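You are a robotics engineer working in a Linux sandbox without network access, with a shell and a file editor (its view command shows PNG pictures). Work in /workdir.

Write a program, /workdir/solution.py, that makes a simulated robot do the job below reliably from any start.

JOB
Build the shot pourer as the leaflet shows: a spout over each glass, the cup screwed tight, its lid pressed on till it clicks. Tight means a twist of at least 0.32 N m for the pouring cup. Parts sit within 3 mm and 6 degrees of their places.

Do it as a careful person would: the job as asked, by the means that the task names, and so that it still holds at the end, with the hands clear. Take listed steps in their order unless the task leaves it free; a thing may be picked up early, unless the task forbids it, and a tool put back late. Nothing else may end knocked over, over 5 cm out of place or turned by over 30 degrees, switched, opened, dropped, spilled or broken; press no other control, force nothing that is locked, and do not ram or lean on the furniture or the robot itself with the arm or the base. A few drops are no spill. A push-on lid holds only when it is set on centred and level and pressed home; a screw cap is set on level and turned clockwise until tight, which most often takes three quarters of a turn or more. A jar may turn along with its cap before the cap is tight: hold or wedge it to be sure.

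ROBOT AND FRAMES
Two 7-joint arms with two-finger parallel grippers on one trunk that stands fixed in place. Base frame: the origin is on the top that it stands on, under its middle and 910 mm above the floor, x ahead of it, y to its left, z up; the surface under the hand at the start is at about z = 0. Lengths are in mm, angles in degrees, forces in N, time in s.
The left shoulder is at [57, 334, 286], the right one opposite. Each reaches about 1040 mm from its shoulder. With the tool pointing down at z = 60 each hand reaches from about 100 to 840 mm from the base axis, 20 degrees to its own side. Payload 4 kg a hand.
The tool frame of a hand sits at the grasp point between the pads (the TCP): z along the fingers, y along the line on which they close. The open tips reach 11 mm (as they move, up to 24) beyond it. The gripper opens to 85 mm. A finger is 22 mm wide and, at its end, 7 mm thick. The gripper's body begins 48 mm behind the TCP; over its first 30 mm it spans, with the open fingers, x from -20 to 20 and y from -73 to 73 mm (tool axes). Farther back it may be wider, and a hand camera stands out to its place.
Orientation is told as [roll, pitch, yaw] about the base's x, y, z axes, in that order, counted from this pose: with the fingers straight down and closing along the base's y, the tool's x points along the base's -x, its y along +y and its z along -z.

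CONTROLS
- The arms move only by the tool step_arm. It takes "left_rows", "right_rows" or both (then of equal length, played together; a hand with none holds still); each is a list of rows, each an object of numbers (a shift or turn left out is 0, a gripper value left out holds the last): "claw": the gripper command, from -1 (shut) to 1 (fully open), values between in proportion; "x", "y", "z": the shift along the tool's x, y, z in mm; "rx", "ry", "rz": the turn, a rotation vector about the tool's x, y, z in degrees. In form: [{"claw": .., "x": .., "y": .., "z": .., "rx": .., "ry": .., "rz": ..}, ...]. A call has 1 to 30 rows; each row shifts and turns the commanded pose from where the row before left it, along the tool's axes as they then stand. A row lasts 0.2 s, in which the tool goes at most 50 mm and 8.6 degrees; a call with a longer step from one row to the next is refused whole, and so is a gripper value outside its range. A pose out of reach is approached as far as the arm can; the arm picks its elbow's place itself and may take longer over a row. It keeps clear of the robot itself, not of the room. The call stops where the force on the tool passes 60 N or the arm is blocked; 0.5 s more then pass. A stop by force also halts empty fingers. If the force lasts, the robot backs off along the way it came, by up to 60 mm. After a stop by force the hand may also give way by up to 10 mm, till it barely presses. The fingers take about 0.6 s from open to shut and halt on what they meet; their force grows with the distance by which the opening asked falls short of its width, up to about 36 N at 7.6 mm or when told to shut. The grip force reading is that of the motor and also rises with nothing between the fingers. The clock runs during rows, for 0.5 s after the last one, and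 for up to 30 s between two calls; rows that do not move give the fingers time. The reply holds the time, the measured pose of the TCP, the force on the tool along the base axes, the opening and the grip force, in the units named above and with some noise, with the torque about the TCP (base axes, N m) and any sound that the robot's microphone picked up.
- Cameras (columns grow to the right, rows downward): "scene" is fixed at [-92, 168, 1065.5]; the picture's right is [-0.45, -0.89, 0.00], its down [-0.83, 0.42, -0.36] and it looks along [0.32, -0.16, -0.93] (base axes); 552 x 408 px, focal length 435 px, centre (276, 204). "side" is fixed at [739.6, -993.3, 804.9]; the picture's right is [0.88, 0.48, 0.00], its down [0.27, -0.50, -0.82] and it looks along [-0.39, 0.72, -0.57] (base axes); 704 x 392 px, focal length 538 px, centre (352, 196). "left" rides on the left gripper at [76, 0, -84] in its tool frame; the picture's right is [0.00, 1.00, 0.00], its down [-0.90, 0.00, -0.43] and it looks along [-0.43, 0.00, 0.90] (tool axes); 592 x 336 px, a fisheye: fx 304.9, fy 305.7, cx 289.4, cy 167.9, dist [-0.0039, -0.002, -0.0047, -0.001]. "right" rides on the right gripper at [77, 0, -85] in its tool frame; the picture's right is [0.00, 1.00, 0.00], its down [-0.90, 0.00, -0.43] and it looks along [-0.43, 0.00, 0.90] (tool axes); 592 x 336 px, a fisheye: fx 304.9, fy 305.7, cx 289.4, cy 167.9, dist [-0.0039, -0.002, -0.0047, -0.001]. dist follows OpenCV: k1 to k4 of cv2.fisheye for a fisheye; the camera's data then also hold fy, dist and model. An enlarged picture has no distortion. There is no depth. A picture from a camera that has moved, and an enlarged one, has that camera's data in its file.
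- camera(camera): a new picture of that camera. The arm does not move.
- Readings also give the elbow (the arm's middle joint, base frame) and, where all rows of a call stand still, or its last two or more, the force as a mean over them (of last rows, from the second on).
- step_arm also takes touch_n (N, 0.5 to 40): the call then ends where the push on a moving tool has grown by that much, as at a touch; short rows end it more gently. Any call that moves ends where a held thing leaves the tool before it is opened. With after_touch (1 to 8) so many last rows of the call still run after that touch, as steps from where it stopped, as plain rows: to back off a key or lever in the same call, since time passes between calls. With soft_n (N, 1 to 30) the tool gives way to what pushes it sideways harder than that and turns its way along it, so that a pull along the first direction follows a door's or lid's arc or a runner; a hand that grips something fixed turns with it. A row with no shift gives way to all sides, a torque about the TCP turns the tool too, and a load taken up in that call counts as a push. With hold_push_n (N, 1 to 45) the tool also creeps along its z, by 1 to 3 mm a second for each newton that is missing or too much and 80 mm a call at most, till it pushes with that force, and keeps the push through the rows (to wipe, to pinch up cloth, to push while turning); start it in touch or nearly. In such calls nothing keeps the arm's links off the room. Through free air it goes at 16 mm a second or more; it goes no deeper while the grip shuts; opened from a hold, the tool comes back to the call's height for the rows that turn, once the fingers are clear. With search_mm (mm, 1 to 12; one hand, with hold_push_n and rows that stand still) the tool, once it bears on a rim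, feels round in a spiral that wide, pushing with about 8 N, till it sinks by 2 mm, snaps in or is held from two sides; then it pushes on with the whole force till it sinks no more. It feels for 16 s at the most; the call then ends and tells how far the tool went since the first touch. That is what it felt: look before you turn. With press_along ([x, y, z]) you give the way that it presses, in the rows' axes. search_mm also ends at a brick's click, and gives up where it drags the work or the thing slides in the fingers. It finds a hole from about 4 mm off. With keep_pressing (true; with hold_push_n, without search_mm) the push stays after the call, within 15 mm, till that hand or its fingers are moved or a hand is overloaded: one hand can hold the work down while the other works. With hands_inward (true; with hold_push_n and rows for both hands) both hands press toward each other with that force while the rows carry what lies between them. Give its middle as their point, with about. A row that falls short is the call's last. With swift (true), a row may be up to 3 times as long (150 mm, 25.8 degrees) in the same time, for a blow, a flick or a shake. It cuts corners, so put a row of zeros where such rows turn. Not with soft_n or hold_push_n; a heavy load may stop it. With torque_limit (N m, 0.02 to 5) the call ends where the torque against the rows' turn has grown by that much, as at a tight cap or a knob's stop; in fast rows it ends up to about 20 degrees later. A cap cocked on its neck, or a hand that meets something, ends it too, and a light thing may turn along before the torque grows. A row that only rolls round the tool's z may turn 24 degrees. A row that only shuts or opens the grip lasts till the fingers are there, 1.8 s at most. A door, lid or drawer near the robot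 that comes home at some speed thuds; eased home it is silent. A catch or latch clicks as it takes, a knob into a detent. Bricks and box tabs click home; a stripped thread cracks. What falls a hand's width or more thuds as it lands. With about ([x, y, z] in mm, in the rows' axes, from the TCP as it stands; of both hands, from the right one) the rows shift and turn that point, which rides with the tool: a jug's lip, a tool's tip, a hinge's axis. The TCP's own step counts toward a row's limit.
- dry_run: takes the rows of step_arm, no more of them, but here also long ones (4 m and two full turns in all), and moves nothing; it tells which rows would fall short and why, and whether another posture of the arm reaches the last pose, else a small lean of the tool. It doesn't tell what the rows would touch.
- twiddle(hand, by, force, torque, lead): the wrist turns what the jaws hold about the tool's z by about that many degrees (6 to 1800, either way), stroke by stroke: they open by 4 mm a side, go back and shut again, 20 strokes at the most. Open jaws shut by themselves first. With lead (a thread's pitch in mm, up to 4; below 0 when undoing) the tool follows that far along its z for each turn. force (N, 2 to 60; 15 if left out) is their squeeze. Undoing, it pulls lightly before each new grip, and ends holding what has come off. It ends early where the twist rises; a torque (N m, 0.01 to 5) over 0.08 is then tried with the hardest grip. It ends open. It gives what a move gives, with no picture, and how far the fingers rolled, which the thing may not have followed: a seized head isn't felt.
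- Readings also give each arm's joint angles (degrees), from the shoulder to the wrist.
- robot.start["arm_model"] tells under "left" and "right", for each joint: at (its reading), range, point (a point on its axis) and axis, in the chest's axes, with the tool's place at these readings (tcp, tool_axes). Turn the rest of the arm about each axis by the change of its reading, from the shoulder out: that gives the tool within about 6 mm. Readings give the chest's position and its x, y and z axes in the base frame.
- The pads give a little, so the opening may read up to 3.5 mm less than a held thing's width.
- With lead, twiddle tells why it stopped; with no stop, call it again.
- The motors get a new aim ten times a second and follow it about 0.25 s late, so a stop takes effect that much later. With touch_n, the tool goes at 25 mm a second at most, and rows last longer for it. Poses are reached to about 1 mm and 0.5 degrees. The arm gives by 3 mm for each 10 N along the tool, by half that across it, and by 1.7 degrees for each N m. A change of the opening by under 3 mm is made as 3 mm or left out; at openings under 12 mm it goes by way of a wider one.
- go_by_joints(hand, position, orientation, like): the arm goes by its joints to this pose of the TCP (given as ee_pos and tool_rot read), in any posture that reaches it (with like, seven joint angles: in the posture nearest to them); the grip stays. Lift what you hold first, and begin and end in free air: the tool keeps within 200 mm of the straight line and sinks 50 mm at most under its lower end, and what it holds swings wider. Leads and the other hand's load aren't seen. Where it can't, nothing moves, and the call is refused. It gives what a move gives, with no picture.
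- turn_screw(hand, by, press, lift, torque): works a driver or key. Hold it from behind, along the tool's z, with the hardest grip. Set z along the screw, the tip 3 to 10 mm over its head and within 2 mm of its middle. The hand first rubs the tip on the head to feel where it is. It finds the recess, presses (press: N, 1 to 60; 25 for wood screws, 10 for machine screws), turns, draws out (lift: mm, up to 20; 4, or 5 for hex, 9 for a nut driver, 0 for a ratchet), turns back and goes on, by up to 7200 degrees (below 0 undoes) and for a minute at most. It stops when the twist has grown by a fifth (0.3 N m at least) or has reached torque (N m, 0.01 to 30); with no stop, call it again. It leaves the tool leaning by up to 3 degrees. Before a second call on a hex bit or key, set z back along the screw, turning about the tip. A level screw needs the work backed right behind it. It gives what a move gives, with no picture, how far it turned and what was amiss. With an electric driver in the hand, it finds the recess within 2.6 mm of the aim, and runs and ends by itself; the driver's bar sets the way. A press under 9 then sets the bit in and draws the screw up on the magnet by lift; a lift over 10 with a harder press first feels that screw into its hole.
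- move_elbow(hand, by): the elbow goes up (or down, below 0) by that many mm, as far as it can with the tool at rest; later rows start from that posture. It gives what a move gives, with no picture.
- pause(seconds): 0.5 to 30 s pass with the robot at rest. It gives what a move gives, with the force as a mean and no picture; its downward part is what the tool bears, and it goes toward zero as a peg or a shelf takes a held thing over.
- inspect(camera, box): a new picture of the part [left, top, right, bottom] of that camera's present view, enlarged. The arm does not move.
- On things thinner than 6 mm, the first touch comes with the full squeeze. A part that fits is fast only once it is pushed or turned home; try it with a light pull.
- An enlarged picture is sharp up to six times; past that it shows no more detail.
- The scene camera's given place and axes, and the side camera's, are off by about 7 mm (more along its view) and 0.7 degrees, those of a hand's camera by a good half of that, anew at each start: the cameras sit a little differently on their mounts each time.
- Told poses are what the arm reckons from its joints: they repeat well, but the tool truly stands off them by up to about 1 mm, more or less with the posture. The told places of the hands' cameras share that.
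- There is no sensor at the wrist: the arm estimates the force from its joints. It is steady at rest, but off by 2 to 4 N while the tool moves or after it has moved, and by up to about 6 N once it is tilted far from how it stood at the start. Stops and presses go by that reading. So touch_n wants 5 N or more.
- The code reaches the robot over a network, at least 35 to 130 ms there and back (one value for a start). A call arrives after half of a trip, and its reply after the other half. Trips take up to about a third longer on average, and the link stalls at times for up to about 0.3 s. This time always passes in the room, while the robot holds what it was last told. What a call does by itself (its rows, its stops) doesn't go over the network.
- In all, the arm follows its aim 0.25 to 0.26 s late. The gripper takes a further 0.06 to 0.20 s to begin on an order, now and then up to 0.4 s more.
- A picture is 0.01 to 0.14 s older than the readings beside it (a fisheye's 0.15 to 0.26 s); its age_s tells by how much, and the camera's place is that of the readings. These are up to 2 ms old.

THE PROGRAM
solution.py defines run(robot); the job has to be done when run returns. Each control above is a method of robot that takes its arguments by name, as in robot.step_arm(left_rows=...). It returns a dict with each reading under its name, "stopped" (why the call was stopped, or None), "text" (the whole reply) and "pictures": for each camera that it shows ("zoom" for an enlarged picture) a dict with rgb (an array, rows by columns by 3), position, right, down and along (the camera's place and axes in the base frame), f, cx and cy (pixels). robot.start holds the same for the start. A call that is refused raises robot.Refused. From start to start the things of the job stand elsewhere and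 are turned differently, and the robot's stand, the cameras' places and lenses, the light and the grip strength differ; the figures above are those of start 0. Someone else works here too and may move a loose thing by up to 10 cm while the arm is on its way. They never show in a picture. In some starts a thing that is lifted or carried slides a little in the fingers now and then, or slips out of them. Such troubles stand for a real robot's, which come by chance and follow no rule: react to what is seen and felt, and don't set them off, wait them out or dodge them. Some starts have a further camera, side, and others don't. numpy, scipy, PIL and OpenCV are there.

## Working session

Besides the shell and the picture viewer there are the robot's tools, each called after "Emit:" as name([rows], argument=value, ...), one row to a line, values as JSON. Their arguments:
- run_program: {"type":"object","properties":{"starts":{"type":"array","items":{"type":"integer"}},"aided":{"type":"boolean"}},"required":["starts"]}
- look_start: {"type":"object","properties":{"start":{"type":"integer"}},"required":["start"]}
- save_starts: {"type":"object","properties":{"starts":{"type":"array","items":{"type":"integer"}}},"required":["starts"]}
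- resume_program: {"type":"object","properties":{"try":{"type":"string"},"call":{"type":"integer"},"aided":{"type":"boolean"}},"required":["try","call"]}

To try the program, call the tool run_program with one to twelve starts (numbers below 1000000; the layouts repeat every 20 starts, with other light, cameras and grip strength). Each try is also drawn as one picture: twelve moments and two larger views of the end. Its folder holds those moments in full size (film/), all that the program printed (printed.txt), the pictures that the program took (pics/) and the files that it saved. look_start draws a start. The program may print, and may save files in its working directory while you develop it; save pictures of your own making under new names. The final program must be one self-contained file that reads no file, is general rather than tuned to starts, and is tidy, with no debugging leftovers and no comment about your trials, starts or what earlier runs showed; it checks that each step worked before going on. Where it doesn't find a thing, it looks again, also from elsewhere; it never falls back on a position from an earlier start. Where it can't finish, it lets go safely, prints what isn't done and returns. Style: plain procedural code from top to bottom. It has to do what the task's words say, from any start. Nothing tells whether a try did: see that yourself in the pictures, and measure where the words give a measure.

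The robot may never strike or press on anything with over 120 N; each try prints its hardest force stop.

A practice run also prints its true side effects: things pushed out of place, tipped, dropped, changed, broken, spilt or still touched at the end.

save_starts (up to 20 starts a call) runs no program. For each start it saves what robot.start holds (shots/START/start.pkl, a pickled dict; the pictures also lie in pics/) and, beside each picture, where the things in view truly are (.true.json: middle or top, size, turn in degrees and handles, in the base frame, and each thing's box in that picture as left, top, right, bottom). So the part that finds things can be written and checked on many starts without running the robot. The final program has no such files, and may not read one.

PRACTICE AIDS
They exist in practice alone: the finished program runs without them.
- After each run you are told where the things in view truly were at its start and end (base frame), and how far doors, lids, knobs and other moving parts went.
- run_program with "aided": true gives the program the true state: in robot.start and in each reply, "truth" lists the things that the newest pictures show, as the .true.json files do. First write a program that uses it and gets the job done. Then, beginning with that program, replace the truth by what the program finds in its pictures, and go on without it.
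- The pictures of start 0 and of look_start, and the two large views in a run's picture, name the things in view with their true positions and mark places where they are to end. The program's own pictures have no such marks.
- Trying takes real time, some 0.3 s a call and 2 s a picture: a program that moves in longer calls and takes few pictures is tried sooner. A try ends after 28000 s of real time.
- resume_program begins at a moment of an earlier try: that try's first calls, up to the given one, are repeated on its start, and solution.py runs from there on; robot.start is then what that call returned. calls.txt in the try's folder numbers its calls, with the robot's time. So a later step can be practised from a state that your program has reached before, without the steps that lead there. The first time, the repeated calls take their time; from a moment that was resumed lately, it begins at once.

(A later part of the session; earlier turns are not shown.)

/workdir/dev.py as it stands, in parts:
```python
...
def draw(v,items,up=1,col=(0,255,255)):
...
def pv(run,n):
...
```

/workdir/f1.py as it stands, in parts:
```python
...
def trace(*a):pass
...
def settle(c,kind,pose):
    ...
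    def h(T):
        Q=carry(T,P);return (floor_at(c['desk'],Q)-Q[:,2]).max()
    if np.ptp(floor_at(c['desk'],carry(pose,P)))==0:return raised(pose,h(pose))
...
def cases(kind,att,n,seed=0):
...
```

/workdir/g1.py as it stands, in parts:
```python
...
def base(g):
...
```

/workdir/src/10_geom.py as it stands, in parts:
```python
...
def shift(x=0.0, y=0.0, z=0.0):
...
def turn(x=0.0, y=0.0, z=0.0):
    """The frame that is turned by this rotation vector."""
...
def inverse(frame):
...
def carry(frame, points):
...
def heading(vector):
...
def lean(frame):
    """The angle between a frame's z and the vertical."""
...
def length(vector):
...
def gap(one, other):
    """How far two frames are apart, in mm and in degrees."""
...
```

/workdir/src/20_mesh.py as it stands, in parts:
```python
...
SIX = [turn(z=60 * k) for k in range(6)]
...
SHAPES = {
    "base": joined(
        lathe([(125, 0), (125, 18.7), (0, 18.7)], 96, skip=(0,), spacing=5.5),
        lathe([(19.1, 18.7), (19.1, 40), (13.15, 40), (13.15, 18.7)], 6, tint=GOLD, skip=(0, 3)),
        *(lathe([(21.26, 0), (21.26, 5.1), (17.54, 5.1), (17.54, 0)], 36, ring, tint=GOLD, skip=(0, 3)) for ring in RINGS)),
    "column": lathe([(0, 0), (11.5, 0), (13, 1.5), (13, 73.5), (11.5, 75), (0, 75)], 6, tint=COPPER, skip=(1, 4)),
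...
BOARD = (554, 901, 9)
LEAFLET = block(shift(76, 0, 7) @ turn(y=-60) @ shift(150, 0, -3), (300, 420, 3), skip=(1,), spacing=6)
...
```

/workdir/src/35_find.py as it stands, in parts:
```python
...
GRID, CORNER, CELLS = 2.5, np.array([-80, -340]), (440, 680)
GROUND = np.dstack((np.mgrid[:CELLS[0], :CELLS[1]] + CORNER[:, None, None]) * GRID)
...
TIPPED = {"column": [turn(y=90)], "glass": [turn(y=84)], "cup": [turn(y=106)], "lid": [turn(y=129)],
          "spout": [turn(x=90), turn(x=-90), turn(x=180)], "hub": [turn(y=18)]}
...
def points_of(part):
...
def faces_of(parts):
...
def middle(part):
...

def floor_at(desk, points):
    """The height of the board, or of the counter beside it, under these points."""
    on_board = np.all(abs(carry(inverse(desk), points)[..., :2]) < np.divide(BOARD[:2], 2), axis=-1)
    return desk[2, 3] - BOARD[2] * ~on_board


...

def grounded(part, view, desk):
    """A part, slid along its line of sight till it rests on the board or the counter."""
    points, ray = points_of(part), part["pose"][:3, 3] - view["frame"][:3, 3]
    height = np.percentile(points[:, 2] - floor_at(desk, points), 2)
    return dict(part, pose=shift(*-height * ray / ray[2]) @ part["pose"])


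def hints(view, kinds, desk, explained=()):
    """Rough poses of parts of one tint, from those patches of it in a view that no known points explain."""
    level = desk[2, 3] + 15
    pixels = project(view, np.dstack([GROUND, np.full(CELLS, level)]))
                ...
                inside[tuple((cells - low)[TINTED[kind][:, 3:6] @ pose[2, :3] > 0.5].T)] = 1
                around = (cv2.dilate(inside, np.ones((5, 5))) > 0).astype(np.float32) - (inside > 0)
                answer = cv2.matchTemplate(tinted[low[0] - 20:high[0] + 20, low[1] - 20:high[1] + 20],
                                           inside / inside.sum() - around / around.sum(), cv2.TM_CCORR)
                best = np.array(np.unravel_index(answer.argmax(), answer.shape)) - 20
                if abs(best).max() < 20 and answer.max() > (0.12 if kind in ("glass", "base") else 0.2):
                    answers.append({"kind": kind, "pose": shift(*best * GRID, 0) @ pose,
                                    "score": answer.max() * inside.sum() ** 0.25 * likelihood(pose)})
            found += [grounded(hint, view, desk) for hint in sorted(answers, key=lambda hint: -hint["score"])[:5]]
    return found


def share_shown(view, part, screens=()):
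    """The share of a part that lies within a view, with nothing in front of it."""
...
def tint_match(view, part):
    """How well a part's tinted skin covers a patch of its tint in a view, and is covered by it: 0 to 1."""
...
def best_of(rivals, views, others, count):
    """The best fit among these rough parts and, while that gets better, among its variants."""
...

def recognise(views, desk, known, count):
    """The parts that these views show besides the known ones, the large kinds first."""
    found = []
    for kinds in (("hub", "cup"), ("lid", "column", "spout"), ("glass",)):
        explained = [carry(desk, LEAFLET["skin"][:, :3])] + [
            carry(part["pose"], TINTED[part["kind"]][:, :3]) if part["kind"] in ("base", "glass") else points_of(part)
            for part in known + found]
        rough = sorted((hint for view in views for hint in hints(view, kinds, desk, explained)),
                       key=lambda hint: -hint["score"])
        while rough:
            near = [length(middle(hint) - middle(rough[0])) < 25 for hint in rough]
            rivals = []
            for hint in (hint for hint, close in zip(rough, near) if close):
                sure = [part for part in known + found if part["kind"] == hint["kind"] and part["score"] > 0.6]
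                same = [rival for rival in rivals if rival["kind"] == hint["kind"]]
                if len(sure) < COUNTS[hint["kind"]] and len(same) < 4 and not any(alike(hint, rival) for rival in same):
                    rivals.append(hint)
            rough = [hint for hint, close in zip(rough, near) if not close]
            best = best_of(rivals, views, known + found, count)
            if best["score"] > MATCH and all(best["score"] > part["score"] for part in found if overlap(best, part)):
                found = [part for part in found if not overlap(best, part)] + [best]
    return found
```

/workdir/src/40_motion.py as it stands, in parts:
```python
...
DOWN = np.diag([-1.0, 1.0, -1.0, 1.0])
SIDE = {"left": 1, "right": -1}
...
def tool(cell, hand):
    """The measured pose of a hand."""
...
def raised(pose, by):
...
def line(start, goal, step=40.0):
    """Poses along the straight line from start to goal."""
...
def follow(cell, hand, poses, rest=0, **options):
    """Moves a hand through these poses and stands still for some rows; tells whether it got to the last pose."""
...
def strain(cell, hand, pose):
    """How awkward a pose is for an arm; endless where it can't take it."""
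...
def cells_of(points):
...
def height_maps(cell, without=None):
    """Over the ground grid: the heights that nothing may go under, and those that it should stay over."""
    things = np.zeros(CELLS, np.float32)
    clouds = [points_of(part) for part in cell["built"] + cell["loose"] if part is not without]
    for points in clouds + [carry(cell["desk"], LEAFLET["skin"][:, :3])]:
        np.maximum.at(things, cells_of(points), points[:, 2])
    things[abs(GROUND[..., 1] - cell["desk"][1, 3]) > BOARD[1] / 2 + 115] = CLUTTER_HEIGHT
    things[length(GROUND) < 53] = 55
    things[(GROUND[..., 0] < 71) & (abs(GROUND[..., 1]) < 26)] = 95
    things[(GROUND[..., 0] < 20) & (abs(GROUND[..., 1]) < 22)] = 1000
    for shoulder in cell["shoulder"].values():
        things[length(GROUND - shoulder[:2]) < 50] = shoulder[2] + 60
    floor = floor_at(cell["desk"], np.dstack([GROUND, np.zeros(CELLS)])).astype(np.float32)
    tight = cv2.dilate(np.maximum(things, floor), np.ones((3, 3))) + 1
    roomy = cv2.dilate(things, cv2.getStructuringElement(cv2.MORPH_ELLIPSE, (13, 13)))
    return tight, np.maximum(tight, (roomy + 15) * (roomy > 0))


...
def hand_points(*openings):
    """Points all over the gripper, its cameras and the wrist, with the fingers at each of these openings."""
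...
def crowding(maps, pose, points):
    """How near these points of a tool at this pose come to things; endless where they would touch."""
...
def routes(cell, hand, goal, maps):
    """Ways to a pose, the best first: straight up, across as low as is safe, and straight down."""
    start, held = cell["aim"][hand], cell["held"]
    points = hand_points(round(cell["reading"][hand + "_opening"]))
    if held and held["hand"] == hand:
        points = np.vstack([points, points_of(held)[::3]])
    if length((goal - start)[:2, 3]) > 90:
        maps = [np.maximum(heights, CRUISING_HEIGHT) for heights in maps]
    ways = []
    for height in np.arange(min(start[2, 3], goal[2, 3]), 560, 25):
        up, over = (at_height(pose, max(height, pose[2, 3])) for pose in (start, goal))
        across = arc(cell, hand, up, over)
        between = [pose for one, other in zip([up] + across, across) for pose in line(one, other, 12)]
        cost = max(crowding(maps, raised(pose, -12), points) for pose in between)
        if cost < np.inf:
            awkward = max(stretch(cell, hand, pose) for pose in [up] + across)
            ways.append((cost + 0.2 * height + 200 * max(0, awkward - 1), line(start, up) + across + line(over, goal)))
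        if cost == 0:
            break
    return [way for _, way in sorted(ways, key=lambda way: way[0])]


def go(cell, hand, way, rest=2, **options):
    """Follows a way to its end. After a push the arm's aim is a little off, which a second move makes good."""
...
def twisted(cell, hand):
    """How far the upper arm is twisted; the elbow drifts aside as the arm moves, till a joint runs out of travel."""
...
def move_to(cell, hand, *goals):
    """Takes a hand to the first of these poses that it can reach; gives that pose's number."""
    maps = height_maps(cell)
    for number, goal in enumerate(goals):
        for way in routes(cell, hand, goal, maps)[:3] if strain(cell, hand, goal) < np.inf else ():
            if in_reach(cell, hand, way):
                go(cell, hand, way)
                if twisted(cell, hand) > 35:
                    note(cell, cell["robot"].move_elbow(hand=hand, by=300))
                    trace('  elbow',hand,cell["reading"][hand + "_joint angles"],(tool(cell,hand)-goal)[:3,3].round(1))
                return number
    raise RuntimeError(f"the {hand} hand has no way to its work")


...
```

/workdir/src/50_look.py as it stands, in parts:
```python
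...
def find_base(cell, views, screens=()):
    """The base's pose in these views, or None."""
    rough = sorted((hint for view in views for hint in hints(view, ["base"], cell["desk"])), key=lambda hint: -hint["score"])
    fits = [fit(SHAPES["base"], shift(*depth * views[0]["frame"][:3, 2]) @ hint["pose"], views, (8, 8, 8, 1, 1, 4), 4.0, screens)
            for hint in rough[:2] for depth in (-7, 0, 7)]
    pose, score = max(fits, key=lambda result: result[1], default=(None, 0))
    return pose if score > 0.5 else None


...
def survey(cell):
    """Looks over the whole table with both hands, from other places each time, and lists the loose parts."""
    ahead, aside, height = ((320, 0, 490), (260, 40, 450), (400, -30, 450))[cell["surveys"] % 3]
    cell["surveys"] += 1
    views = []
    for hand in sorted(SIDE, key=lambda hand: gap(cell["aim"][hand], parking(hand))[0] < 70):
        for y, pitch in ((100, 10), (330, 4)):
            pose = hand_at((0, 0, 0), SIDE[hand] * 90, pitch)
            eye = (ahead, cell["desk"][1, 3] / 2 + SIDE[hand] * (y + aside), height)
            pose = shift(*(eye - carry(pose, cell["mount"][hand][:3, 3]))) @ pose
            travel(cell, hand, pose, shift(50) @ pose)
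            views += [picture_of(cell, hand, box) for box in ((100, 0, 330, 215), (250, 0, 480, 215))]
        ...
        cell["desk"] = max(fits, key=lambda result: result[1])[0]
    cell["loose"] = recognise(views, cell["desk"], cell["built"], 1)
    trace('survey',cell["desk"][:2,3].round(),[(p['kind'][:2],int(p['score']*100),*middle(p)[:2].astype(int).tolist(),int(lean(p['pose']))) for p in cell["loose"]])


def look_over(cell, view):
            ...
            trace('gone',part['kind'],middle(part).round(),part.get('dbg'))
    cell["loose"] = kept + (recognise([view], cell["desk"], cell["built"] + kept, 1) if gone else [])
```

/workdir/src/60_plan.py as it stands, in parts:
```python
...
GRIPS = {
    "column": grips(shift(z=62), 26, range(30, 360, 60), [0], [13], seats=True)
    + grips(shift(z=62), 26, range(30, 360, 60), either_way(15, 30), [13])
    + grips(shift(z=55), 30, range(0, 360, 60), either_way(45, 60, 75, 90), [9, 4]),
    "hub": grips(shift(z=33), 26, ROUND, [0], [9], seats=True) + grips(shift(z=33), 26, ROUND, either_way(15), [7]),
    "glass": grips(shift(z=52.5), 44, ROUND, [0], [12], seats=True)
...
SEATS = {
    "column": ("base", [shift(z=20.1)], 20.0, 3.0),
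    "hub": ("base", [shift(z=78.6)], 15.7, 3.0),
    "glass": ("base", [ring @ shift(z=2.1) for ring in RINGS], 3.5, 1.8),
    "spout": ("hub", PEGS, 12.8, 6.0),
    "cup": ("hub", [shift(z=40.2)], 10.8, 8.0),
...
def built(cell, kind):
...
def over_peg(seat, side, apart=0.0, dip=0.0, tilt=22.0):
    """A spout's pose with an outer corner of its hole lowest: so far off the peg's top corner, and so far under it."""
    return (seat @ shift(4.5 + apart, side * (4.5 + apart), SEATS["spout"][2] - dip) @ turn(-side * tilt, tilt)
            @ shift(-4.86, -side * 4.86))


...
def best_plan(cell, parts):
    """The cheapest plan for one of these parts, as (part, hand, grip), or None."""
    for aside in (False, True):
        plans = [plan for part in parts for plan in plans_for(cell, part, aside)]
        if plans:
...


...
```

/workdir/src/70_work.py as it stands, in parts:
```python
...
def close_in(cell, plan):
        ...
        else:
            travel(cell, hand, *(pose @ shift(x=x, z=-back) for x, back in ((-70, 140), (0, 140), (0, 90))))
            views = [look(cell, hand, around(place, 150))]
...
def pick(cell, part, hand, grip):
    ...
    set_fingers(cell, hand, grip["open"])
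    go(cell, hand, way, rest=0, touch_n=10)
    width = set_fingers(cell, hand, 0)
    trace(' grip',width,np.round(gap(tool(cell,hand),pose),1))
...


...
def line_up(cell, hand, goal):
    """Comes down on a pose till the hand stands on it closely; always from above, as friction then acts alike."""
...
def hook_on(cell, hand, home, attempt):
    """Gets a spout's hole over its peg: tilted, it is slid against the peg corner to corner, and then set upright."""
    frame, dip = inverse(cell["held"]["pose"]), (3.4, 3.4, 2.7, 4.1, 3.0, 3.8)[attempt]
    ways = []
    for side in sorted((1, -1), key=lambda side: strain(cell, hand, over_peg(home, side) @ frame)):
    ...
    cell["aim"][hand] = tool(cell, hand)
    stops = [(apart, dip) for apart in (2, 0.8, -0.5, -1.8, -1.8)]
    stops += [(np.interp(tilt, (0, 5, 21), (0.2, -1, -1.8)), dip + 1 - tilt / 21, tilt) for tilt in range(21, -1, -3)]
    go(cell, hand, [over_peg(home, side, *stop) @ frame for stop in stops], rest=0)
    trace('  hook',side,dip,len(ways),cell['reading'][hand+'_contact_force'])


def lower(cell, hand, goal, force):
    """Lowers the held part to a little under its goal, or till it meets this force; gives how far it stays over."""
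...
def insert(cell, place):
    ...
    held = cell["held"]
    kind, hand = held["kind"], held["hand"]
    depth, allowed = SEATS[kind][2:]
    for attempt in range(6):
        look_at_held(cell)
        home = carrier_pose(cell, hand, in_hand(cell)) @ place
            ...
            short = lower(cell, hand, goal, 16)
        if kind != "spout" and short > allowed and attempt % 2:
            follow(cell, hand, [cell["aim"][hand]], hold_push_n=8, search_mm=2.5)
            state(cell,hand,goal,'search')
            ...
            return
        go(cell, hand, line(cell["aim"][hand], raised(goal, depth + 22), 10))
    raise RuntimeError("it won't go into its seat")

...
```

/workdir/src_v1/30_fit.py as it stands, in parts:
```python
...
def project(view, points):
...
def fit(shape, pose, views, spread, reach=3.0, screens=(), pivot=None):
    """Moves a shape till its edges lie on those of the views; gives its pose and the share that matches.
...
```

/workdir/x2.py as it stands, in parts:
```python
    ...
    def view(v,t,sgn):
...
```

```bash
cd /workdir && cat > f2.py <<'E'
from f1 import *
kind=sys.argv[1];att=([np.eye(4)]+TIPPED[kind])[int(sys.argv[2])];n=int(sys.argv[3]);want=eval(sys.argv[4])
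for c,p in cases(kind,att,n):
    if tuple(middle(p)[:2].round().astype(int)) not in want:continue
    maps=height_maps(c,without=p);print(middle(p).round(),p['pose'][:3,2].round(2),p['pose'][:3,0].round(2));R=[]
    for hand in SIDE:
        for g in GRIPS[p['kind']]:
            pose=p['pose']@g['frame']
            if not(pose[2,2]<-0.4 and abs(pose[2,1])<0.45) or strain(c,hand,pose)==np.inf:continue
            worst=(0,)
            for back in (0,25,50):
                H=hand_points(g['width'],g['open']);P=carry(pose@shift(z=-back),H);d=maps[0][cells_of(P)]-P[:,2];k=d.argmax()
                if d[k]>worst[0]:worst=(round(float(d[k]),1),back,H[k].round(),P[k].round(),int((d>0).sum()))
            R.append((worst[0],hand,round(lean(pose@DOWN)),g['width'],worst))
    print(len(R))
    for r in sorted(R,key=lambda r:r[0])[:3]:print('    ',*r[1:])
E
python f2.py spout 1 80 "[(159,462),(168,-402),(178,-455),(273,401)]"; python f2.py spout 0 300 "[(136,437),(155,-365),(159,464)]"
```

```text
[273. 401.   9.] [-0.12 -0.99  0.  ] [ 0.99 -0.12  0.  ]
49
     left 12 19 (0.4, 0, array([11., 14., 24.]), array([259., 387.,  10.]), 2)
     left 12 19 (2.3, 0, array([11., 14., 24.]), array([259., 387.,   8.]), 14)
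     left 24 19 (2.7, 0, array([11., 14., 24.]), array([259., 387.,   7.]), 8)
[159. 462.  15.] [-0.33  0.82 -0.47] [-0.85 -0.47 -0.22]
18
     left 42 66 (188.4, 25, array([-66., -28., -83.]), array([110., 580.,  63.]), 161)
     left 42 66 (191.8, 0, array([ -66.,  -28., -100.]), array([112., 578.,  59.]), 143)
     left 42 66 (192.9, 0, array([ -66.,  -28., -100.]), array([113., 577.,  58.]), 149)
[ 168. -402.   10.] [ 0.43 -0.9   0.  ] [0.9  0.42 0.13]
52
     left 28 19 (2.6, 0, array([-11., -14.,  24.]), array([ 165., -418.,    7.]), 6)
     left 28 19 (2.6, 0, array([11., 14., 24.]), array([ 165., -418.,    7.]), 6)
     left 28 19 (4.4, 0, array([-11., -14.,  24.]), array([ 164., -419.,    6.]), 10)
[ 178. -455.   17.] [0.4  0.91 0.07] [-0.9   0.4  -0.16]
35
     left 56 66 (3.5, 0, array([-11.,  40.,  17.]), array([ 144., -434.,   -3.]), 9)
     left 56 66 (4.3, 0, array([-11.,  40.,  17.]), array([ 143., -435.,   -3.]), 11)
     left 56 66 (5.4, 0, array([-11.,  40.,  17.]), array([ 143., -437.,   -4.]), 16)
[159. 464.  16.] [-0.24  0.19  0.95] [-0.88 -0.45 -0.13]
57
     right 49 66 (2.4, 0, array([-11., -40.,  17.]), array([124., 439.,  -1.]), 2)
     right 49 66 (3.4, 0, array([-11., -40.,  17.]), array([124., 440.,  -2.]), 7)
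     right 49 66 (4.7, 0, array([-11., -40.,  17.]), array([123., 441.,  -4.]), 8)
[136. 437.  16.] [-0.14  0.1   0.98] [-0.95 -0.29 -0.1 ]
31
     left 20 18 (71.9, 50, array([  20.,  -74., -110.]), array([204., 556., 179.]), 11)
     left 20 18 (71.9, 50, array([ -20.,   74., -110.]), array([204., 556., 179.]), 1)
     left 20 18 (73.8, 50, array([  20.,  -74., -110.]), array([203., 555., 177.]), 11)
[ 155. -365.   10.] [0. 0. 1.] [ 0. -1.  0.]
53
     right 30 66 (5.4, 0, array([11., 37., 13.]), array([ 165., -402.,    5.]), 12)
     right 65 66 (55.2, 0, array([102.,   0., -76.]), array([ 280., -364.,  -45.]), 380)
     right 65 66 (55.9, 0, array([102.,   0., -76.]), array([ 278., -364.,  -46.]), 428)
```

```bash
cd /workdir && grep -h -A60 "plan cup" runs/019_start28/trace.txt | grep -E "lower|search| in |carrier|held" | cut -c1-130 | head -34; for s in 31 32 33; do grep -B1 " in cup" runs/019_start$s/trace.txt | grep -E "lower|in cup|search" | cut -c1-120;  grep -B2 " in cup" runs/019_start$s/trace.txt | grep -E "lower"| cut -c1-120; done; echo; grep -h -B3 -E " in (hub|column|glass|lid) [1-9]" runs/01[7-9]*/trace.txt | grep -E "lower|search| in " | cut -c1-120 | head -40
```

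```text
685 p141  held 0.68 [-1.1  0.1  0.7] [-0.3  0.2 -0.3] e[ 0.9 -0.6  0.7] t0/0
692 p142  held 0.67 [ 0.  -0.  -0.1] [-0.  -0.1 -0.3] e[ 1.5 -0.1  0.9] t0/0
692 p143  carrier 0.88 [ 0.4 -0.1 -0.1] [ 0.2 -0.1 -0.1] 0.1
703 p143   lower6 [-0.1  0.2 11.7] [-0.4, -0.2, -2.3] [0.03, 0.03, -0.08] 55.9 TOUCH 
703 p144  held 0.65 [ 0.   0.  -0.1] [ 0.   0.  -0.2] e[ 0.7 -0.6  0.6] t0/0
703 p144  in cup 0 [ 0.4 11.7  0.3] right
707 p145  held 0.68 [-0. -0.  0.] [-0.   0.  -0.2] e[ 1.2 -0.5  1.1] t0/0
707 p146  carrier 0.92 [-0.2  0.5 -0.1] [0.  0.1 0. ] 0.1
715 p146   lower6 [-0.1  0.5 11.5] [0.1, -0.4, -0.8] [0.01, 0.03, -0.06] 55.9 TOUCH 
732 p146   search [ 0.4 -0.5 11.3] [0.4, -0.4, 6.8] [0.07, -0.14, -0.1] 55.9  {'the right tool went since the first touch': [0.2, 
733 p147  held 0.67 [ 0.2  0.  -0.1] [ 0.  -2.  -0.3] e[ 1.1 -0.8  0.7] t2/2
733 p147  in cup 1 [ 2.9 10.7  1.8] right
738 p148  held 0.68 [ 0. -0. -0.] [ 0.   0.  -0.4] e[ 0.7 -0.2  0.7] t2/2
738 p149  carrier 0.93 [-0.1  0.3 -0. ] [0. 0. 0.] 0.1
745 p149   lower6 [-0.3  0.3 11.6] [-0.1, -1.2, -1.2] [0.03, -0.01, 0.0] 55.9 TOUCH 
745 p150  held 0.65 [-0. -0. -0.] [ 0.  -0.  -0.4] e[ 0.6 -0.7  0.8] t0/0
745 p150  in cup 2 [ 0.5 11.7  0.2] right
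749 p151  held 0.67 [ 0.  0. -0.] [-0.   0.  -0.2] e[ 0.4 -0.   0.5] t0/0
749 p152  carrier 0.89 [-0.2 -0.2 -0.1] [ 0.  0. -0.] 0.1
756 p152   lower6 [ 0.2 -0.2 11.7] [0.2, 0.0, -0.8] [-0.02, -0.04, -0.26] 55.9 TOUCH 
773 p152   search [ 1.8 -1.3 11.5] [-0.8, -1.7, 4.2] [0.23, 0.14, -0.09] 55.9  {'the right tool went since the first touch': [1.5,
774 p153  held 0.67 [ 0.1 -0.   0. ] [-0.  -1.1 -0.1] e[1.  0.4 0.4] t2/2
774 p153  in cup 3 [ 0.2 11.6  1.4] right
778 p154  held 0.68 [ 0. -0.  0.] [-0.   0.  -0.1] e[ 1.1 -0.4  0.8] t1/1
778 p155  carrier 0.94 [0.7 0.3 0. ] [-0.   0.1 -0. ] 0.2
786 p155   lower6 [ 0.4  0.2 11.6] [-0.8, -1.3, -1.8] [0.2, -0.19, 0.05] 55.9 TOUCH 
786 p156  held 0.67 [ 0.  -0.  -0.1] [ 0.  -0.  -0.1] e[ 0.9 -0.4  0.8] t0/0
786 p156  in cup 4 [ 0.4 11.7  0.2] right
790 p157  held 0.68 [-0.  -0.   0.1] [-0.   0.  -0.1] e[ 0.8 -0.6  0.4] t0/0
790 p158  carrier 0.89 [ 0.   0.1 -0. ] [ 0.  0. -0.] 0.2
799 p158   lower6 [ 0.7 -0.3 11.7] [-0.5, -0.2, -1.7] [0.04, 0.0, -0.14] 55.9 TOUCH 
816 p158   search [ 0.4 -2.  11.5] [1.1, -1.1, 3.7] [0.18, 0.08, -0.06] 55.9  {'the right tool went since the first touch': [-0.4,
817 p159  held 0.68 [ 0.2 -0.  -0.1] [ 0.  -1.6 -0.4] e[ 0.9 -0.1  0.3] t2/2
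817 p159  in cup 5 [ 2.2 11.5  1.7] right
766 p158  in cup 0 [1.4 6.1 0.6] right
766 p157   lower6 [ 0.2 -0.7  6. ] [0.4, 0.7, -3.1] [-0.1, 0.15, -0.11] 56.0 TOUCH 
722 p145  in cup 0 [ 0.3 11.5  0.2] right
747 p148  in cup 1 [2.3 6.8 0.7] right
722 p144   lower6 [-0.   0.5 11.6] [-0.9, 0.6, -1.0] [0.02, 0.06, 0.06] 55.9 TOUCH 
1021 p209  in cup 0 [0.1 6.5 0.3] right
1021 p208   lower6 [ 0.3 -0.2  6.6] [-0.2, -1.1, -0.5] [0.17, 0.06, 0.15] 56.1 TOUCH 

406 p91   lower6 [-0.1 -0.2 -0.3] [-3.4, -0.3, 3.1] [-0.08, -0.3, 0.08] 42.8  
406 p92  in glass 1 [ 0.6 -0.5  0.3] right
345 p74   lower6 [ 0.1 -0.3  1.2] [0.0, -1.6, -0.3] [0.33, 0.16, -0.09] 42.9 TOUCH 
345 p75  in glass 1 [0.1 1.4 0.2] right
300 p58   lower6 [0.4 0.3 4.3] [0.5, 1.0, 0.5] [-0.19, -0.17, 0.31] 42.4 TOUCH 
317 p58   search [ 1.1 -2.4  0.1] [3.9, 2.9, 5.9] [0.25, 0.02, 0.22] 42.4  {'the right tool went since the first touch':
318 p59  in glass 1 [1.3 0.7 1.7] right
212 p42   lower6 [-0.1 -0.3  0. ] [-0.8, 1.2, 3.8] [-0.05, 0.11, 0.1] 43.3  
212 p43  in glass 1 [ 0.4 -0.   0.2] left
379 p77   lower6 [0.7 0.  0.7] [-0.3, 1.4, 3.2] [-0.32, 0.09, 0.08] 42.4  
379 p78  in glass 1 [1.2 0.6 0.5] right
420 p88   lower6 [-0.3  0.8  3.5] [2.5, 1.8, -1.4] [-0.14, 0.32, 0.07] 42.8 TOUCH 
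438 p88   search [ 2.1 -0.7 -1. ] [2.3, 2.5, 4.5] [0.18, 0.14, 0.13] 42.4  {'the right tool went since the first touch':
439 p89  in glass 1 [1.9 2.3 1.2] right
450 p91   lower6 [-0.1  0.   0.6] [1.8, 1.1, 3.1] [-0.36, 0.19, 0.13] 42.4  
450 p92  in glass 2 [1.  0.2 1.3] right
194 p34   lower6 [-0.   0.3  0.1] [-0.3, 0.0, 1.5] [-0.08, 0.06, -0.02] 26.0 TOUCH 
194 p35  in column 1 [ 1.  -0.   0.5] left
195 p32   lower6 [ 0.  -0.2  0.3] [1.4, 0.3, -1.7] [0.03, 0.03, -0.12] 26.0 TOUCH 
195 p33  in hub 1 [0.3 0.3 0.1] left
393 p75   lower6 [-0.6  0.2 -0.1] [-2.7, -2.0, 3.6] [0.09, -0.08, -0.04] 42.8  
393 p76  in glass 1 [ 1.5 -0.9  0.5] right
204 p34   lower6 [ 0.4 -0.3  0.1] [-0.4, 2.4, 3.0] [-0.14, 0.04, 0.09] 26.0  
204 p35  in hub 1 [ 0.7 -0.   0.4] left
375 p72   lower6 [-0.   0.4  0.8] [-2.7, -2.3, 5.1] [-0.07, -0.15, 0.01] 42.5  
375 p73  in glass 1 [0.3 0.8 0.1] right
```

```bash
cd /workdir && cat t6.py; python t6.py 019 2>&1 | cut -c1-200 | tail -62
```

```text
import os
from dev import *
import re
for d in sorted(glob.glob(f'runs/{sys.argv[1]}_start*')):
    L=open(d+'/trace.txt').read().split('\n');out=[]
    for i,l in enumerate(L):
        w=l.split()
        if len(w)>3 and w[2]=='hook':
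            n=int(w[1][1:])+1
            if not os.path.exists(f'{d}/p{n}.pkl'):continue
            D=pickle.load(open(f'{d}/p{n}.pkl','rb'));c=D['cell']
            hub=built(c,'hub')[0]['pose'];P=D['tool']@c['held']['pose']
            s=min((hub@p for p in PEGS),key=lambda s:gap(s,P)[0]);o=inverse(s)@P
            f=np.array(eval(l[l.index('['):]))@s[:3,:3]
            out.append(f"{D['hand'][0]}{round(heading(s[:3,0]))} s{w[3]} r{o[0,3]:.1f} t{o[1,3]*int(w[3]):.1f} f{f[2]:.0f} {'ok' if o[2,3]<5 else 'XX'}")
    print(d[9:],' | '.join(out))
start28 r-65 s-1 r-0.9 t-1.5 f-1 ok | r177 s1 r0.7 t-0.7 f-1 ok | r-4 s-1 r2.7 t0.2 f-1 ok | l116 s-1 r-0.7 t-0.5 f-1 ok | l57 s-1 r0.0 t0.8 f-1 ok | l-123 s1 r1.2 t0.9 f-1 ok
start30 l90 s1 r-0.3 t-0.9 f2 ok | r-151 s-1 r-1.0 t1.8 f4 XX | r-150 s-1 r-3.1 t1.1 f5 XX | r-149 s-1 r-0.8 t1.9 f3 XX | r-149 s1 r-1.0 t-1.9 f2 ok | r-30 s-1 r0.7 t-2.4 f2 ok | r151 s-1 r1.1 t-0.7 f
start31 r-90 s1 r1.2 t-1.4 f-1 ok | r29 s-1 r-1.7 t0.2 f-1 ok | l149 s1 r1.1 t-0.0 f0 ok | l89 s-1 r0.4 t-0.5 f0 ok | l-151 s1 r1.0 t-1.2 f1 ok | l-33 s1 r-0.7 t0.2 f0 ok
start32 r-90 s1 r0.5 t1.4 f2 ok | r151 s-1 r-0.6 t-1.5 f1 ok | l32 s1 r0.1 t-0.3 f-2 ok | l91 s-1 r-1.2 t0.3 f-2 ok | r-148 s-1 r0.3 t-2.6 f1 ok | l-25 s1 r0.7 t-1.5 f-2 ok
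start33 l90 s-1 r0.6 t-0.7 f1 ok | l-90 s-1 r-0.4 t-0.3 f-1 ok | r-150 s1 r1.3 t-1.0 f1 ok | r-31 s-1 r0.4 t0.7 f-0 ok | l29 s-1 r-0.3 t0.4 f0 ok | l149 s1 r1.5 t-1.0 f0 ok
start34 r-83 s1 r0.5 t2.0 f-2 ok | r159 s-1 r-0.6 t-0.1 f0 ok | l39 s1 r0.1 t-2.3 f-1 ok | l-23 s1 r1.0 t-1.5 f-1 ok | l96 s-1 r-0.3 t-0.7 f-1 ok
start35 r30 s-1 r1.0 t-2.9 f-3 ok | l153 s1 r-0.7 t-1.3 f0 ok | l-89 s-1 r0.3 t-1.8 f-1 ok | l-25 s1 r1.2 t0.6 f3 XX | l-21 s-1 r0.9 t-0.6 f4 XX | l-21 s1 r2.3 t0.4 f2 XX | l-20 s-1 r2.1 t0.0 f5 XX | 
start36 
```

```bash
cd /workdir && awk '{n=substr($2,2)+0} n>=125 && n<=160' runs/019_start35/trace.txt | grep -E "held|carrier|hook|lower| in |grip|plan|SEATED" | cut -c1-135 | head -52
```

```text
647 p125 plan spout left 143 seat [ 286. -273.   38.] lean 0 w 18
650 p126 plan spout left 140 seat [ 286. -274.   37.] lean 0 w 18
656 p126  grip 18.0 [1.  0.1]
658 p127  held 0.95 [ 0.7  1.1 -1.7] [ 0.2 -0.8  0.3] e[ 0.2  0.1 -0.2] t1/0
662 p128  held 0.92 [ 0.1  0.2 -0.2] [ 0.2  0.3 -0.3] e[0.7 0.3 0.1] t0/1
662 p129  carrier 0.72 [0.4 0.  0.1] [-0.1  0.2  1.8] 0.2
668 p129   hook 1 3.4 2 [-1.1, -0.3, 2.7]
669 p129   lower6 [-0.  -1.3  9.4] [-0.2, 0.6, 1.0] [-0.38, 0.06, -0.05] 18.0 TOUCH 
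669 p130  held 0.88 [-0.   0.   0.2] [-0.1 -0.1 -0. ] e[0.5 0.9 0.1] t0/1
669 p130  in spout 0 [1.4 9.1 0.4] left
671 p131  held 0.91 [ 0.   0.  -0.2] [ 0.1  0.6 -0. ] e[0.3 1.  0.7] t0/0
671 p132  carrier 0.66 [0.1 0.  0.1] [0.  0.  4.5] 0.2
678 p132   hook -1 3.4 2 [1.2, -0.8, 4.1]
679 p132   lower6 [ 0.  -0.9  8.3] [-1.3, 0.3, 1.2] [-0.29, -0.11, -0.18] 18.0 TOUCH 
679 p133  held 0.89 [-0.  -0.   0.1] [-0.1 -0.2 -0. ] e[0.5 0.2 0.2] t0/0
679 p133  in spout 1 [1.  8.2 0.3] left
681 p134  held 0.93 [ 0.  -0.  -0.1] [ 0.1 -0.1 -0. ] e[1.  0.2 0.2] t1/0
681 p135  carrier 0.6 [ 0.1 -0.3  0. ] [-0.1  0.1  0. ] 0.3
688 p135   hook 1 2.7 2 [-0.1, 0.5, 1.9]
689 p135   lower6 [ 1.3 -1.7  8.8] [0.3, 1.4, 1.6] [-0.42, -0.04, -0.04] 18.0 TOUCH 
689 p136  held 0.86 [-0.   0.   0.1] [-0.1 -0.1 -0. ] e[0.9 0.4 0.6] t1/1
689 p136  in spout 2 [2.3 8.7 0.6] left
691 p137  held 0.92 [ 0.2  0.  -0.2] [ 0.1 -1.5 -0. ] e[0.2 1.  0.2] t2/0
691 p138  carrier 0.62 [-0.2 -0.  -0.1] [-0.   0.   0.4] 0.3
698 p138   hook -1 4.1 2 [1.2, -0.4, 5.4]
699 p138   lower6 [ 0.7 -2.2  8.1] [-1.1, 0.5, 1.3] [-0.28, -0.04, -0.07] 18.0 TOUCH 
699 p139  held 0.88 [-0.1 -0.   0.2] [-0.2  0.9  0. ] e[0.4 0.5 0.3] t1/2
699 p139  in spout 3 [2.6 8.  1.5] left
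701 p140  held 0.93 [-0.   0.  -0.1] [ 0.   0.4 -0. ] e[1.2 0.2 0.4] t1/2
701 p141  carrier 0.61 [0.2 0.2 0.1] [0.1 0.  0.2] 0.3
708 p141   hook 1 3.0 2 [0.3, 1.1, 1.6]
709 p141   lower6 [ 1.  -0.7  8.4] [0.2, 0.7, 1.7] [-0.35, -0.03, -0.1] 18.0 TOUCH 
709 p142  held 0.84 [-0.2  0.   0.3] [-0.1  2.  -0. ] e[1.1 0.3 1.3] t2/1
709 p142  in spout 4 [1.8 8.2 2.5] left
711 p143  held 0.92 [ 0.   0.  -0.1] [ 0.2 -0.9 -0. ] e[0.3 0.1 0.4] t1/0
711 p144  carrier 0.6 [-0.2 -0.4  0. ] [-0.1 -0.   0.8] 0.3
717 p144   hook -1 3.8 2 [-0.2, -1.0, 6.6]
719 p144   lower6 [ 0.5 -2.2  7.5] [-0.5, 1.0, 0.7] [-0.36, 0.0, -0.07] 18.0 TOUCH 
719 p145  held 0.87 [ 0.1 -0.   0.1] [-0.2 -0.3 -0. ] e[0.9 1.2 0.6] t1/1
719 p145  in spout 5 [2.5 7.5 0.6] left
724 p146  held 0.91 [ 0.   0.  -0.3] [-0.   0.3 -0. ] e[0.5 0.4 0.8] t0/1
728 p147  held 0.96 [-0.1 -0.   0.6] [-0.1  0.2  0.1] e[1.1 0.7 0.5] t0/1
751 p155 plan spout left 121 seat [349. 269.  38.] lean 2 w 18
763 p156 plan spout left 122 seat [348. 269.  35.] lean 0 w 18
766 p157 plan spout left 104 seat [348. 269.  38.] lean 0 w 18
772 p157  grip 18.0 [0.6 0.3]
774 p158  held 0.97 [ 0.5  1.  -0.1] [-0.  -0.9  0.3] e[-0.   0.7 -0.1] t1/0
778 p159  held 0.98 [ 0.5  0.2 -0.9] [0.1 0.6 0.2] e[-0.2 -0.2  0.7] t1/1
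778 p160  carrier 0.71 [-0.4  0.  -0.9] [ 0.2 -0.2  0.2] 0.2
785 p160   hook -1 3.4 2 [0.6, 3.4, 1.7]
786 p160   lower6 [ 0.1 -0.4  0.3] [1.4, 4.2, 5.5] [-0.08, -0.16, 0.04] 18.0  
```

```bash
cd /workdir && cp -r src src_v2 && cat > ed.py <<'E'
def sub(f,a,b,n=1):
    f='/workdir/src/'+f;s=open(f).read();assert s.count(a)==n,(f,a,s.count(a));open(f,'w').write(s.replace(a,b))
E
python - <<'E'
from ed import sub
f='35_find.py'
sub(f,'''def floor_at(desk, points):
    """The height of the board, or of the counter beside it, under these points."""
    on_board = np.all(abs(carry(inverse(desk), points)[..., :2]) < np.divide(BOARD[:2], 2), axis=-1)
    return desk[2, 3] - BOARD[2] * ~on_board
''','''def floor_at(cell, points):
    """The height of the counter, the board or the marble base under these points."""
    on_board = np.all(abs(carry(inverse(cell["desk"]), points)[..., :2]) < np.divide(BOARD[:2], 2), axis=-1)
    on_base = sum(length(points[..., :2] - base["pose"][:2, 3]) < 123 for base in cell["built"][:1])
    return cell["desk"][2, 3] - BOARD[2] * ~on_board + 18.7 * on_base


def height_over_floor(cell, part):
    points = points_of(part)
    return np.percentile(points[:, 2] - floor_at(cell, points), 2)
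''')
sub(f,'''def grounded(part, view, desk):
    """A part, slid along its line of sight till it rests on the board or the counter."""
    points, ray = points_of(part), part["pose"][:3, 3] - view["frame"][:3, 3]
    height = np.percentile(points[:, 2] - floor_at(desk, points), 2)
    return dict(part, pose=shift(*-height * ray / ray[2]) @ part["pose"])


def hints(view, kinds, desk, explained=()):
    """Rough poses of parts of one tint, from those patches of it in a view that no known points explain."""
''','''def grounded(cell, part, view):
    """A part, slid along its line of sight till it rests on what is under it."""
    ray = part["pose"][:3, 3] - view["frame"][:3, 3]
    return dict(part, pose=shift(*-height_over_floor(cell, part) * ray / ray[2]) @ part["pose"])


def hints(cell, view, kinds, explained=()):
    """Rough poses of parts of one tint, from those patches of it in a view that no known points explain."""
    desk = cell["desk"]
''')
sub(f,'grounded(hint, view, desk)','grounded(cell, hint, view)')
sub(f,'''def recognise(views, desk, known, count):
    """The parts that these views show besides the known ones, the large kinds first."""
    found = []
''','''def recognise(cell, views, kept):
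    """The parts that these views show besides the seated and the kept ones, the large kinds first."""
    known, found = cell["built"] + kept, []
''')
sub(f,'carry(desk, LEAFLET','carry(cell["desk"], LEAFLET')
sub(f,'hints(view, kinds, desk, explained))','hints(cell, view, kinds, explained))')
sub(f,'best_of(rivals, views, known + found, count)','best_of(rivals, views, known + found, 1)')
f='50_look.py'
sub(f,'''    rough = sorted((hint for view in views for hint in hints(view, ["base"], cell["desk"])), key=lambda hint: -hint["score"])
''','''    rough = [hint for view in views for hint in hints(dict(cell, built=[]), view, ["base"])]
    rough.sort(key=lambda hint: -hint["score"])
''')
sub(f,'recognise(views, cell["desk"], cell["built"], 1)','recognise(cell, views, [])')
sub(f,'recognise([view], cell["desk"], cell["built"] + kept, 1)','recognise(cell, [view], kept)')
f='40_motion.py'
sub(f,'floor_at(cell["desk"], np.dstack([GROUND, np.zeros(CELLS)]))','floor_at(cell, np.dstack([GROUND, np.zeros(CELLS)]))')
sub(f,'''    if length((goal - start)[:2, 3]) > 90:
''','''    if crowding(maps, goal, points) == np.inf:
        trace('  blocked',hand,goal[:3,3].round())
        return []
    if length((goal - start)[:2, 3]) > 90:
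''')
sub(f,'''    if twisted(cell, hand) > 35:
        position''','''    if twisted(cell, hand) > 60:
        position''')
f='60_plan.py'
sub(f,'''    return (seat @ shift(4.5 + apart, side * (4.5 + apart), SEATS["spout"][2] - dip) @ turn(-side * tilt, tilt)
            @ shift(-4.86, -side * 4.86))''','''    corner = seat @ shift(4.5 + apart, side * (4.5 + apart), SEATS["spout"][2] - dip)
    dragged = turn(z=1.2 * side * min(apart, 0))  # a peg that is pushed sideways turns the hub
    return corner @ dragged @ turn(-side * tilt, tilt) @ shift(-4.86, -side * 4.86)''')
sub(f,'''    for aside in (False, True):
        plans =''','''    for part in parts:
        part["pose"] = raised(part["pose"], np.clip(-height_over_floor(cell, part), 0, 3))
    for aside in (False, True):
        plans =''')
f='70_work.py'
sub(f,'((-70, 140), (0, 140), (0, 90))','((-70, 140), (0, 140), (0, 90), (0, 50))')
sub(f,'''    go(cell, hand, way, rest=0, touch_n=10)
''','''    if not follow(cell, hand, way, touch_n=10):
        trace(' touch',np.round(gap(tool(cell,hand),pose),1),cell['reading'][hand+'_contact_force'])
        if gap(tool(cell, hand), pose)[0] > 4:
            raise RuntimeError("the fingers met something on their way")
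        follow(cell, hand, [cell["aim"][hand] @ shift(z=-2)])
''')
sub(f,'''    frame, dip = inverse(cell["held"]["pose"]), (3.4, 3.4, 2.7, 4.1, 3.0, 3.8)[attempt]
''','''    frame = inverse(cell["held"]["pose"])
    dip, push = ((3.2, 1.8), (2.6, 2.8), (2.0, 1.8), (3.6, 3.2), (2.4, 1.0), (4.0, 2.4))[attempt]
''')
sub(f,'''    stops = [(apart, dip) for apart in (2, 0.8, -0.5, -1.8, -1.8)]
    stops += [(np.interp(tilt, (0, 5, 21), (0.2, -1, -1.8)), dip + 1 - tilt / 21, tilt) for tilt in range(21, -1, -3)]
''','''    stops = [(apart, dip) for apart in (2, 0.8, -0.5, -push, -push)]
    stops += [(np.interp(tilt, (0, 5, 21), (0.2, 0.8 - push, -push)), dip + 1 - tilt / 21, tilt) for tilt in range(21, -1, -3)]
''')
sub(f,'''    kind, hand = held["kind"], held["hand"]
    depth, allowed = SEATS[kind][2:]
''','''    kind, hand = held["kind"], held["hand"]
    depth, allowed = SEATS[kind][2:]
    hover = cell["aim"][hand]
''')
sub(f,'''        if kind != "spout" and short > allowed and attempt % 2:
''','''        for side in SIX if kind == "cup" else ():
            if short > allowed + 1:
                offset = carry(side @ turn(z=30 * attempt), ((1.8, 1.5, 3.0)[attempt % 3], 0, 0))
                line_up(cell, hand, shift(*offset) @ raised(goal, depth + 3.5))
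                short = lower(cell, hand, goal, 6)
        if kind not in ("spout", "cup") and short > allowed and attempt % 2:
''')
sub(f,'''        go(cell, hand, line(cell["aim"][hand], raised(goal, depth + 22), 10))
''','''        above = raised(goal, depth + 22)
        go(cell, hand, line(cell["aim"][hand], above, 10) + line(above, hover))
''')
E
sed -i "s/floor_at(c\['desk'\],/floor_at(dict(c,built=[]),/g" f1.py; cat t4.py; grep -c survey runs/019*/trace.txt; grep survey runs/019_start3[0345]/trace.txt | cut -c1-60 | awk '{print $1,$2}' | sed 's/runs.019_start//; s/.trace.txt:[0-9]*//' | tr '\n' ';'
```

```text
import os;os.environ['OMP_NUM_THREADS']=os.environ['OPENBLAS_NUM_THREADS']='1'
from dev import *
import re,multiprocessing as mp
cv2.setNumThreads(1)
def job(a):
    run,n=a
    V=[pv(run,k) for k in range(n-7,n+1)];c=pv(run,n+1)['cell']
    t0=time.process_time();F=recognise(V,c['desk'],c['built'],1);dt=time.process_time()-t0
    T={}
    for v in V:
        for t in v['truth']:
            k=KIND.get(t['name'])
            if k and k!='base' and all(length(mid(p['kind'],p['pose'])-t['centre'])>12 for p in c['built']):T[(k,*np.round(np.array(t['centre'])/12))]=t
    out=[];used=set()
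    for key,t in T.items():
        m=[(length(mid(p['kind'],p['pose'])-t['centre']),i) for i,p in enumerate(F) if p['kind']==key[0]]
        d,i=min(m,default=(99,0))
        if d>14:out.append(f"MISS {key[0]} {t['centre']} t{t.get('tilt')}")
        else:
            used.add(i);p=F[i]
            if abs(lean(p['pose'])-(t.get('tilt') or 0))>12 or p['score']<0.58 or d>8:out.append(f"{key[0]} s{p['score']:.2f} d{d:.0f} t{lean(p['pose']):.0f}/{t.get('tilt')}")
    out+=[f"FALSE {p['kind']} {middle(p).round()} {p['score']:.2f}" for i,p in enumerate(F) if i not in used and p['kind']!='lid']
    lids=[f"{p['score']:.2f}/{lean(p['pose']):.0f}" for p in F if p['kind']=='lid']
    return f"{run[4:]} p{n} {dt:.0f}s n{len(F)} lid{lids} "+'; '.join(out)
jobs=[]
for d in sorted(glob.glob(f'runs/{sys.argv[1]}_start*')):
    ns=[int(m) for m in re.findall(r' p(\d+) survey',open(d+'/trace.txt').read())]
    jobs+=[(d[5:],n) for n in ns[:int(sys.argv[2])] if os.path.exists(f'{d}/p{n+1}.pkl')]
with mp.Pool(os.cpu_count()) as P:
    for r in P.imap(job,jobs):print(r)
runs/019_start28/trace.txt:2
runs/019_start30/trace.txt:16
runs/019_start31/trace.txt:2
runs/019_start32/trace.txt:1
runs/019_start33/trace.txt:7
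runs/019_start34/trace.txt:16
runs/019_start35/trace.txt:3
runs/019_start36/trace.txt:16
30 p16;30 p47;30 p114;30 p167;30 p175;30 p183;30 p193;30 p201;30 p209;30 p219;30 p227;30 p235;30 p243;30 p251;30 p259;30 p267;33 p16;33 p34;33 p44;33 p54;33 p64;33 p74;33 p163;34 p16;34 p137;34 p145;34 p153;34 p161;34 p169;34 p177;34 p185;34 p193;34 p201;34 p209;34 p217;34 p225;34 p233;34 p241;34 p249;35 p16;35 p50;35 p155;
```

```bash
cd /workdir && sed -i "s/recognise(V,c\['desk'\],c\['built'\],1)/recognise(c,V,[])/" t4.py && cat > f3.py <<'E'
from dev import *
for run,n in (('019_start30',47),('019_start30',114),('019_start30',167),('019_start30',175),('019_start30',183),('019_start33',163),('019_start34',137),('019_start34',145),('019_start35',50),('019_start35',155),('019_start28',169),('019_start31',108)):
    V=[pv(run,k) for k in range(n-7,n+1)];c=pv(run,n+1)['cell'];out=[];t=time.time()
    for kind in ('glass','spout'):
        car=built(c,SEATS[kind][0])[0]['pose']
        for s in SEATS[kind][1]:
            home=car@s;here=[p for p in built(c,kind) if gap(home,p['pose'])[0]<10]
            others=[p for p in c['built'] if not here or p is not here[0]]
            p=dict(kind=kind,pose=home);screens=faces_of(others)
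            vs=sorted(V,key=lambda v:-share_shown(v,p,screens))[:4];vs=[v for v in vs if share_shown(v,p,screens)>0.5]
            pose,score=fit(SHAPES[kind],home,vs,(1.5,1.5,1,1,1,2),3.0,screens)
            tint=max(tint_match(v,dict(p,pose=pose)) for v in vs)
            out.append(f"{'+' if here else '-'}{score:.2f}/{tint:.2f}"+(f"/{gap(pose,home)[0]:.0f}" if here else ''))
        out.append('|')
    print(run[9:],n,' '.join(out),round(time.time()-t))
E
python f3.py
```

```text
Traceback (most recent call last):
  File "/workdir/f3.py", line 12, in <module>
    tint=max(tint_match(v,dict(p,pose=pose)) for v in vs)
ValueError: max() iterable argument is empty
```

```bash
cd /workdir && sed -i 's/share_shown(v,p,screens)>0.5\]/share_shown(v,p,screens)>0.3]/; s/for v in vs)$/for v in vs) if vs else -1/' f3.py && python f3.py
```

```text
30 47 -0.08/0.04 -0.05/0.02 -0.11/0.05 -0.22/0.07 -0.09/0.03 -0.05/0.01 | -0.00/0.01 -0.02/0.00 -0.07/0.04 -0.02/0.00 -0.02/0.00 -0.04/0.00 | 0
30 114 +0.61/0.58/2 +0.55/0.71/1 +0.63/0.61/2 +0.64/0.66/2 +0.68/0.63/1 +0.56/0.69/1 | -0.07/0.06 -0.06/0.05 -0.03/0.02 -0.04/0.05 +0.66/0.99/1 -0.06/0.05 | 1
30 167 +0.58/0.60/1 +0.57/0.67/1 +0.63/0.52/2 +0.45/0.61/0 +0.60/0.83/1 +0.64/0.51/0 | +0.64/0.96/1 -0.01/0.03 +0.54/0.96/0 -0.05/0.04 +0.70/0.99/1 +0.56/0.99/2 | 1
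30 175 +0.42/0.54/1 +0.65/0.54/1 +0.57/0.50/1 +0.58/0.67/1 +0.69/0.62/1 +0.68/0.53/1 | +0.63/0.96/1 -0.04/0.04 +0.55/0.79/0 -0.07/0.04 +0.52/0.98/2 +0.63/0.99/1 | 1
30 183 +0.62/0.59/1 +0.56/0.66/1 +0.61/0.54/1 +0.64/0.69/1 +0.68/0.63/0 +0.58/0.64/2 | +0.53/0.96/2 -0.05/0.05 +0.70/0.97/0 -0.05/0.03 +0.64/0.97/1 +0.52/0.96/1 | 1
33 163 +0.62/0.45/2 +0.64/0.54/2 +0.42/0.59/0 +0.57/0.58/1 +0.50/0.70/2 +0.48/0.36/1 | +0.82/0.89/1 -0.02/0.00 -0.05/0.00 +0.53/0.90/1 -0.06/0.00 -0.04/0.00 | 1
34 137 +0.56/0.55/1 +0.61/0.53/1 +0.57/0.52/1 +0.56/0.62/1 +0.62/0.51/1 +0.58/0.63/1 | +0.80/0.90/1 -0.00/0.09 +0.67/0.93/2 +0.62/0.89/2 +0.67/0.85/2 +0.51/0.85/1 | 1
34 145 +0.65/0.55/2 +0.62/0.67/1 +0.65/0.59/0 +0.68/0.59/1 +0.65/0.57/1 +0.53/0.61/2 | +0.62/0.94/1 -0.09/0.03 +0.70/0.93/1 +0.70/0.99/1 +0.63/0.97/0 +0.63/0.95/1 | 1
35 50 +0.73/0.71/1 -0.12/0.03 -0.10/0.03 -0.20/0.08 -0.09/0.03 -0.10/0.10 | -0.01/0.00 -0.06/0.02 -0.05/0.02 -0.02/0.00 -0.01/0.00 -0.02/0.00 | 0
35 155 +0.58/0.66/2 +0.59/0.59/0 +0.59/0.59/0 +0.66/0.62/1 +0.56/0.74/1 +0.61/0.74/1 | +0.07/0.33/0 -0.06/0.00 +0.08/0.23/0 -0.07/0.00 +0.06/0.27/1 -0.05/0.00 | 1
28 169 +0.59/0.52/1 +0.60/0.67/1 +0.56/0.48/1 +0.55/0.52/2 +0.60/0.51/3 +0.54/0.66/2 | +0.60/0.91/3 +0.76/0.88/2 +0.61/0.94/0 +0.72/0.88/2 +0.60/1.00/2 +0.65/0.98/1 | 1
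31 108 +0.68/0.60/1 +0.65/0.63/1 +0.67/0.60/1 +0.56/0.60/1 +0.62/0.56/1 +0.60/0.74/2 | -0.02/0.00 +0.55/0.93/2 -0.04/0.01 +0.72/0.99/2 -0.01/0.00 -0.02/0.00 | 1
```

```bash
cd /workdir && python - <<'E'
from dev import *
import PIL.Image as I
run='019_start35';ims=[]
for n in (129,132,144,152,160):
    v=pv(run,n);c=pv(run,n+1)['cell'];hub=built(c,'hub')[0]['pose']
    t=[t for t in v['truth'] if t['name']=='brass hub']
    print(n,round(heading(hub[:3,0])%60,1),hub[:3,3].round(1),[(x['centre'],x['turn']%60,x['tilt']) for x in t])
    if n in (129,144,160):
        im=draw(v,[(SHAPES['hub'],hub)]);px=project(v,carry(hub,(0,0,25))).astype(int)
        ims.append(cv2.resize(im,None,fx=520/im.shape[1],fy=520/im.shape[1]))
h=max(i.shape[0] for i in ims);I.fromarray(np.hstack([np.pad(i,((0,h-i.shape[0]),(0,0),(0,0))) for i in ims])).save('v/a.png')
E
```

```text
Traceback (most recent call last):
  File "<stdin>", line 7, in <module>
KeyError: 'turn'
```

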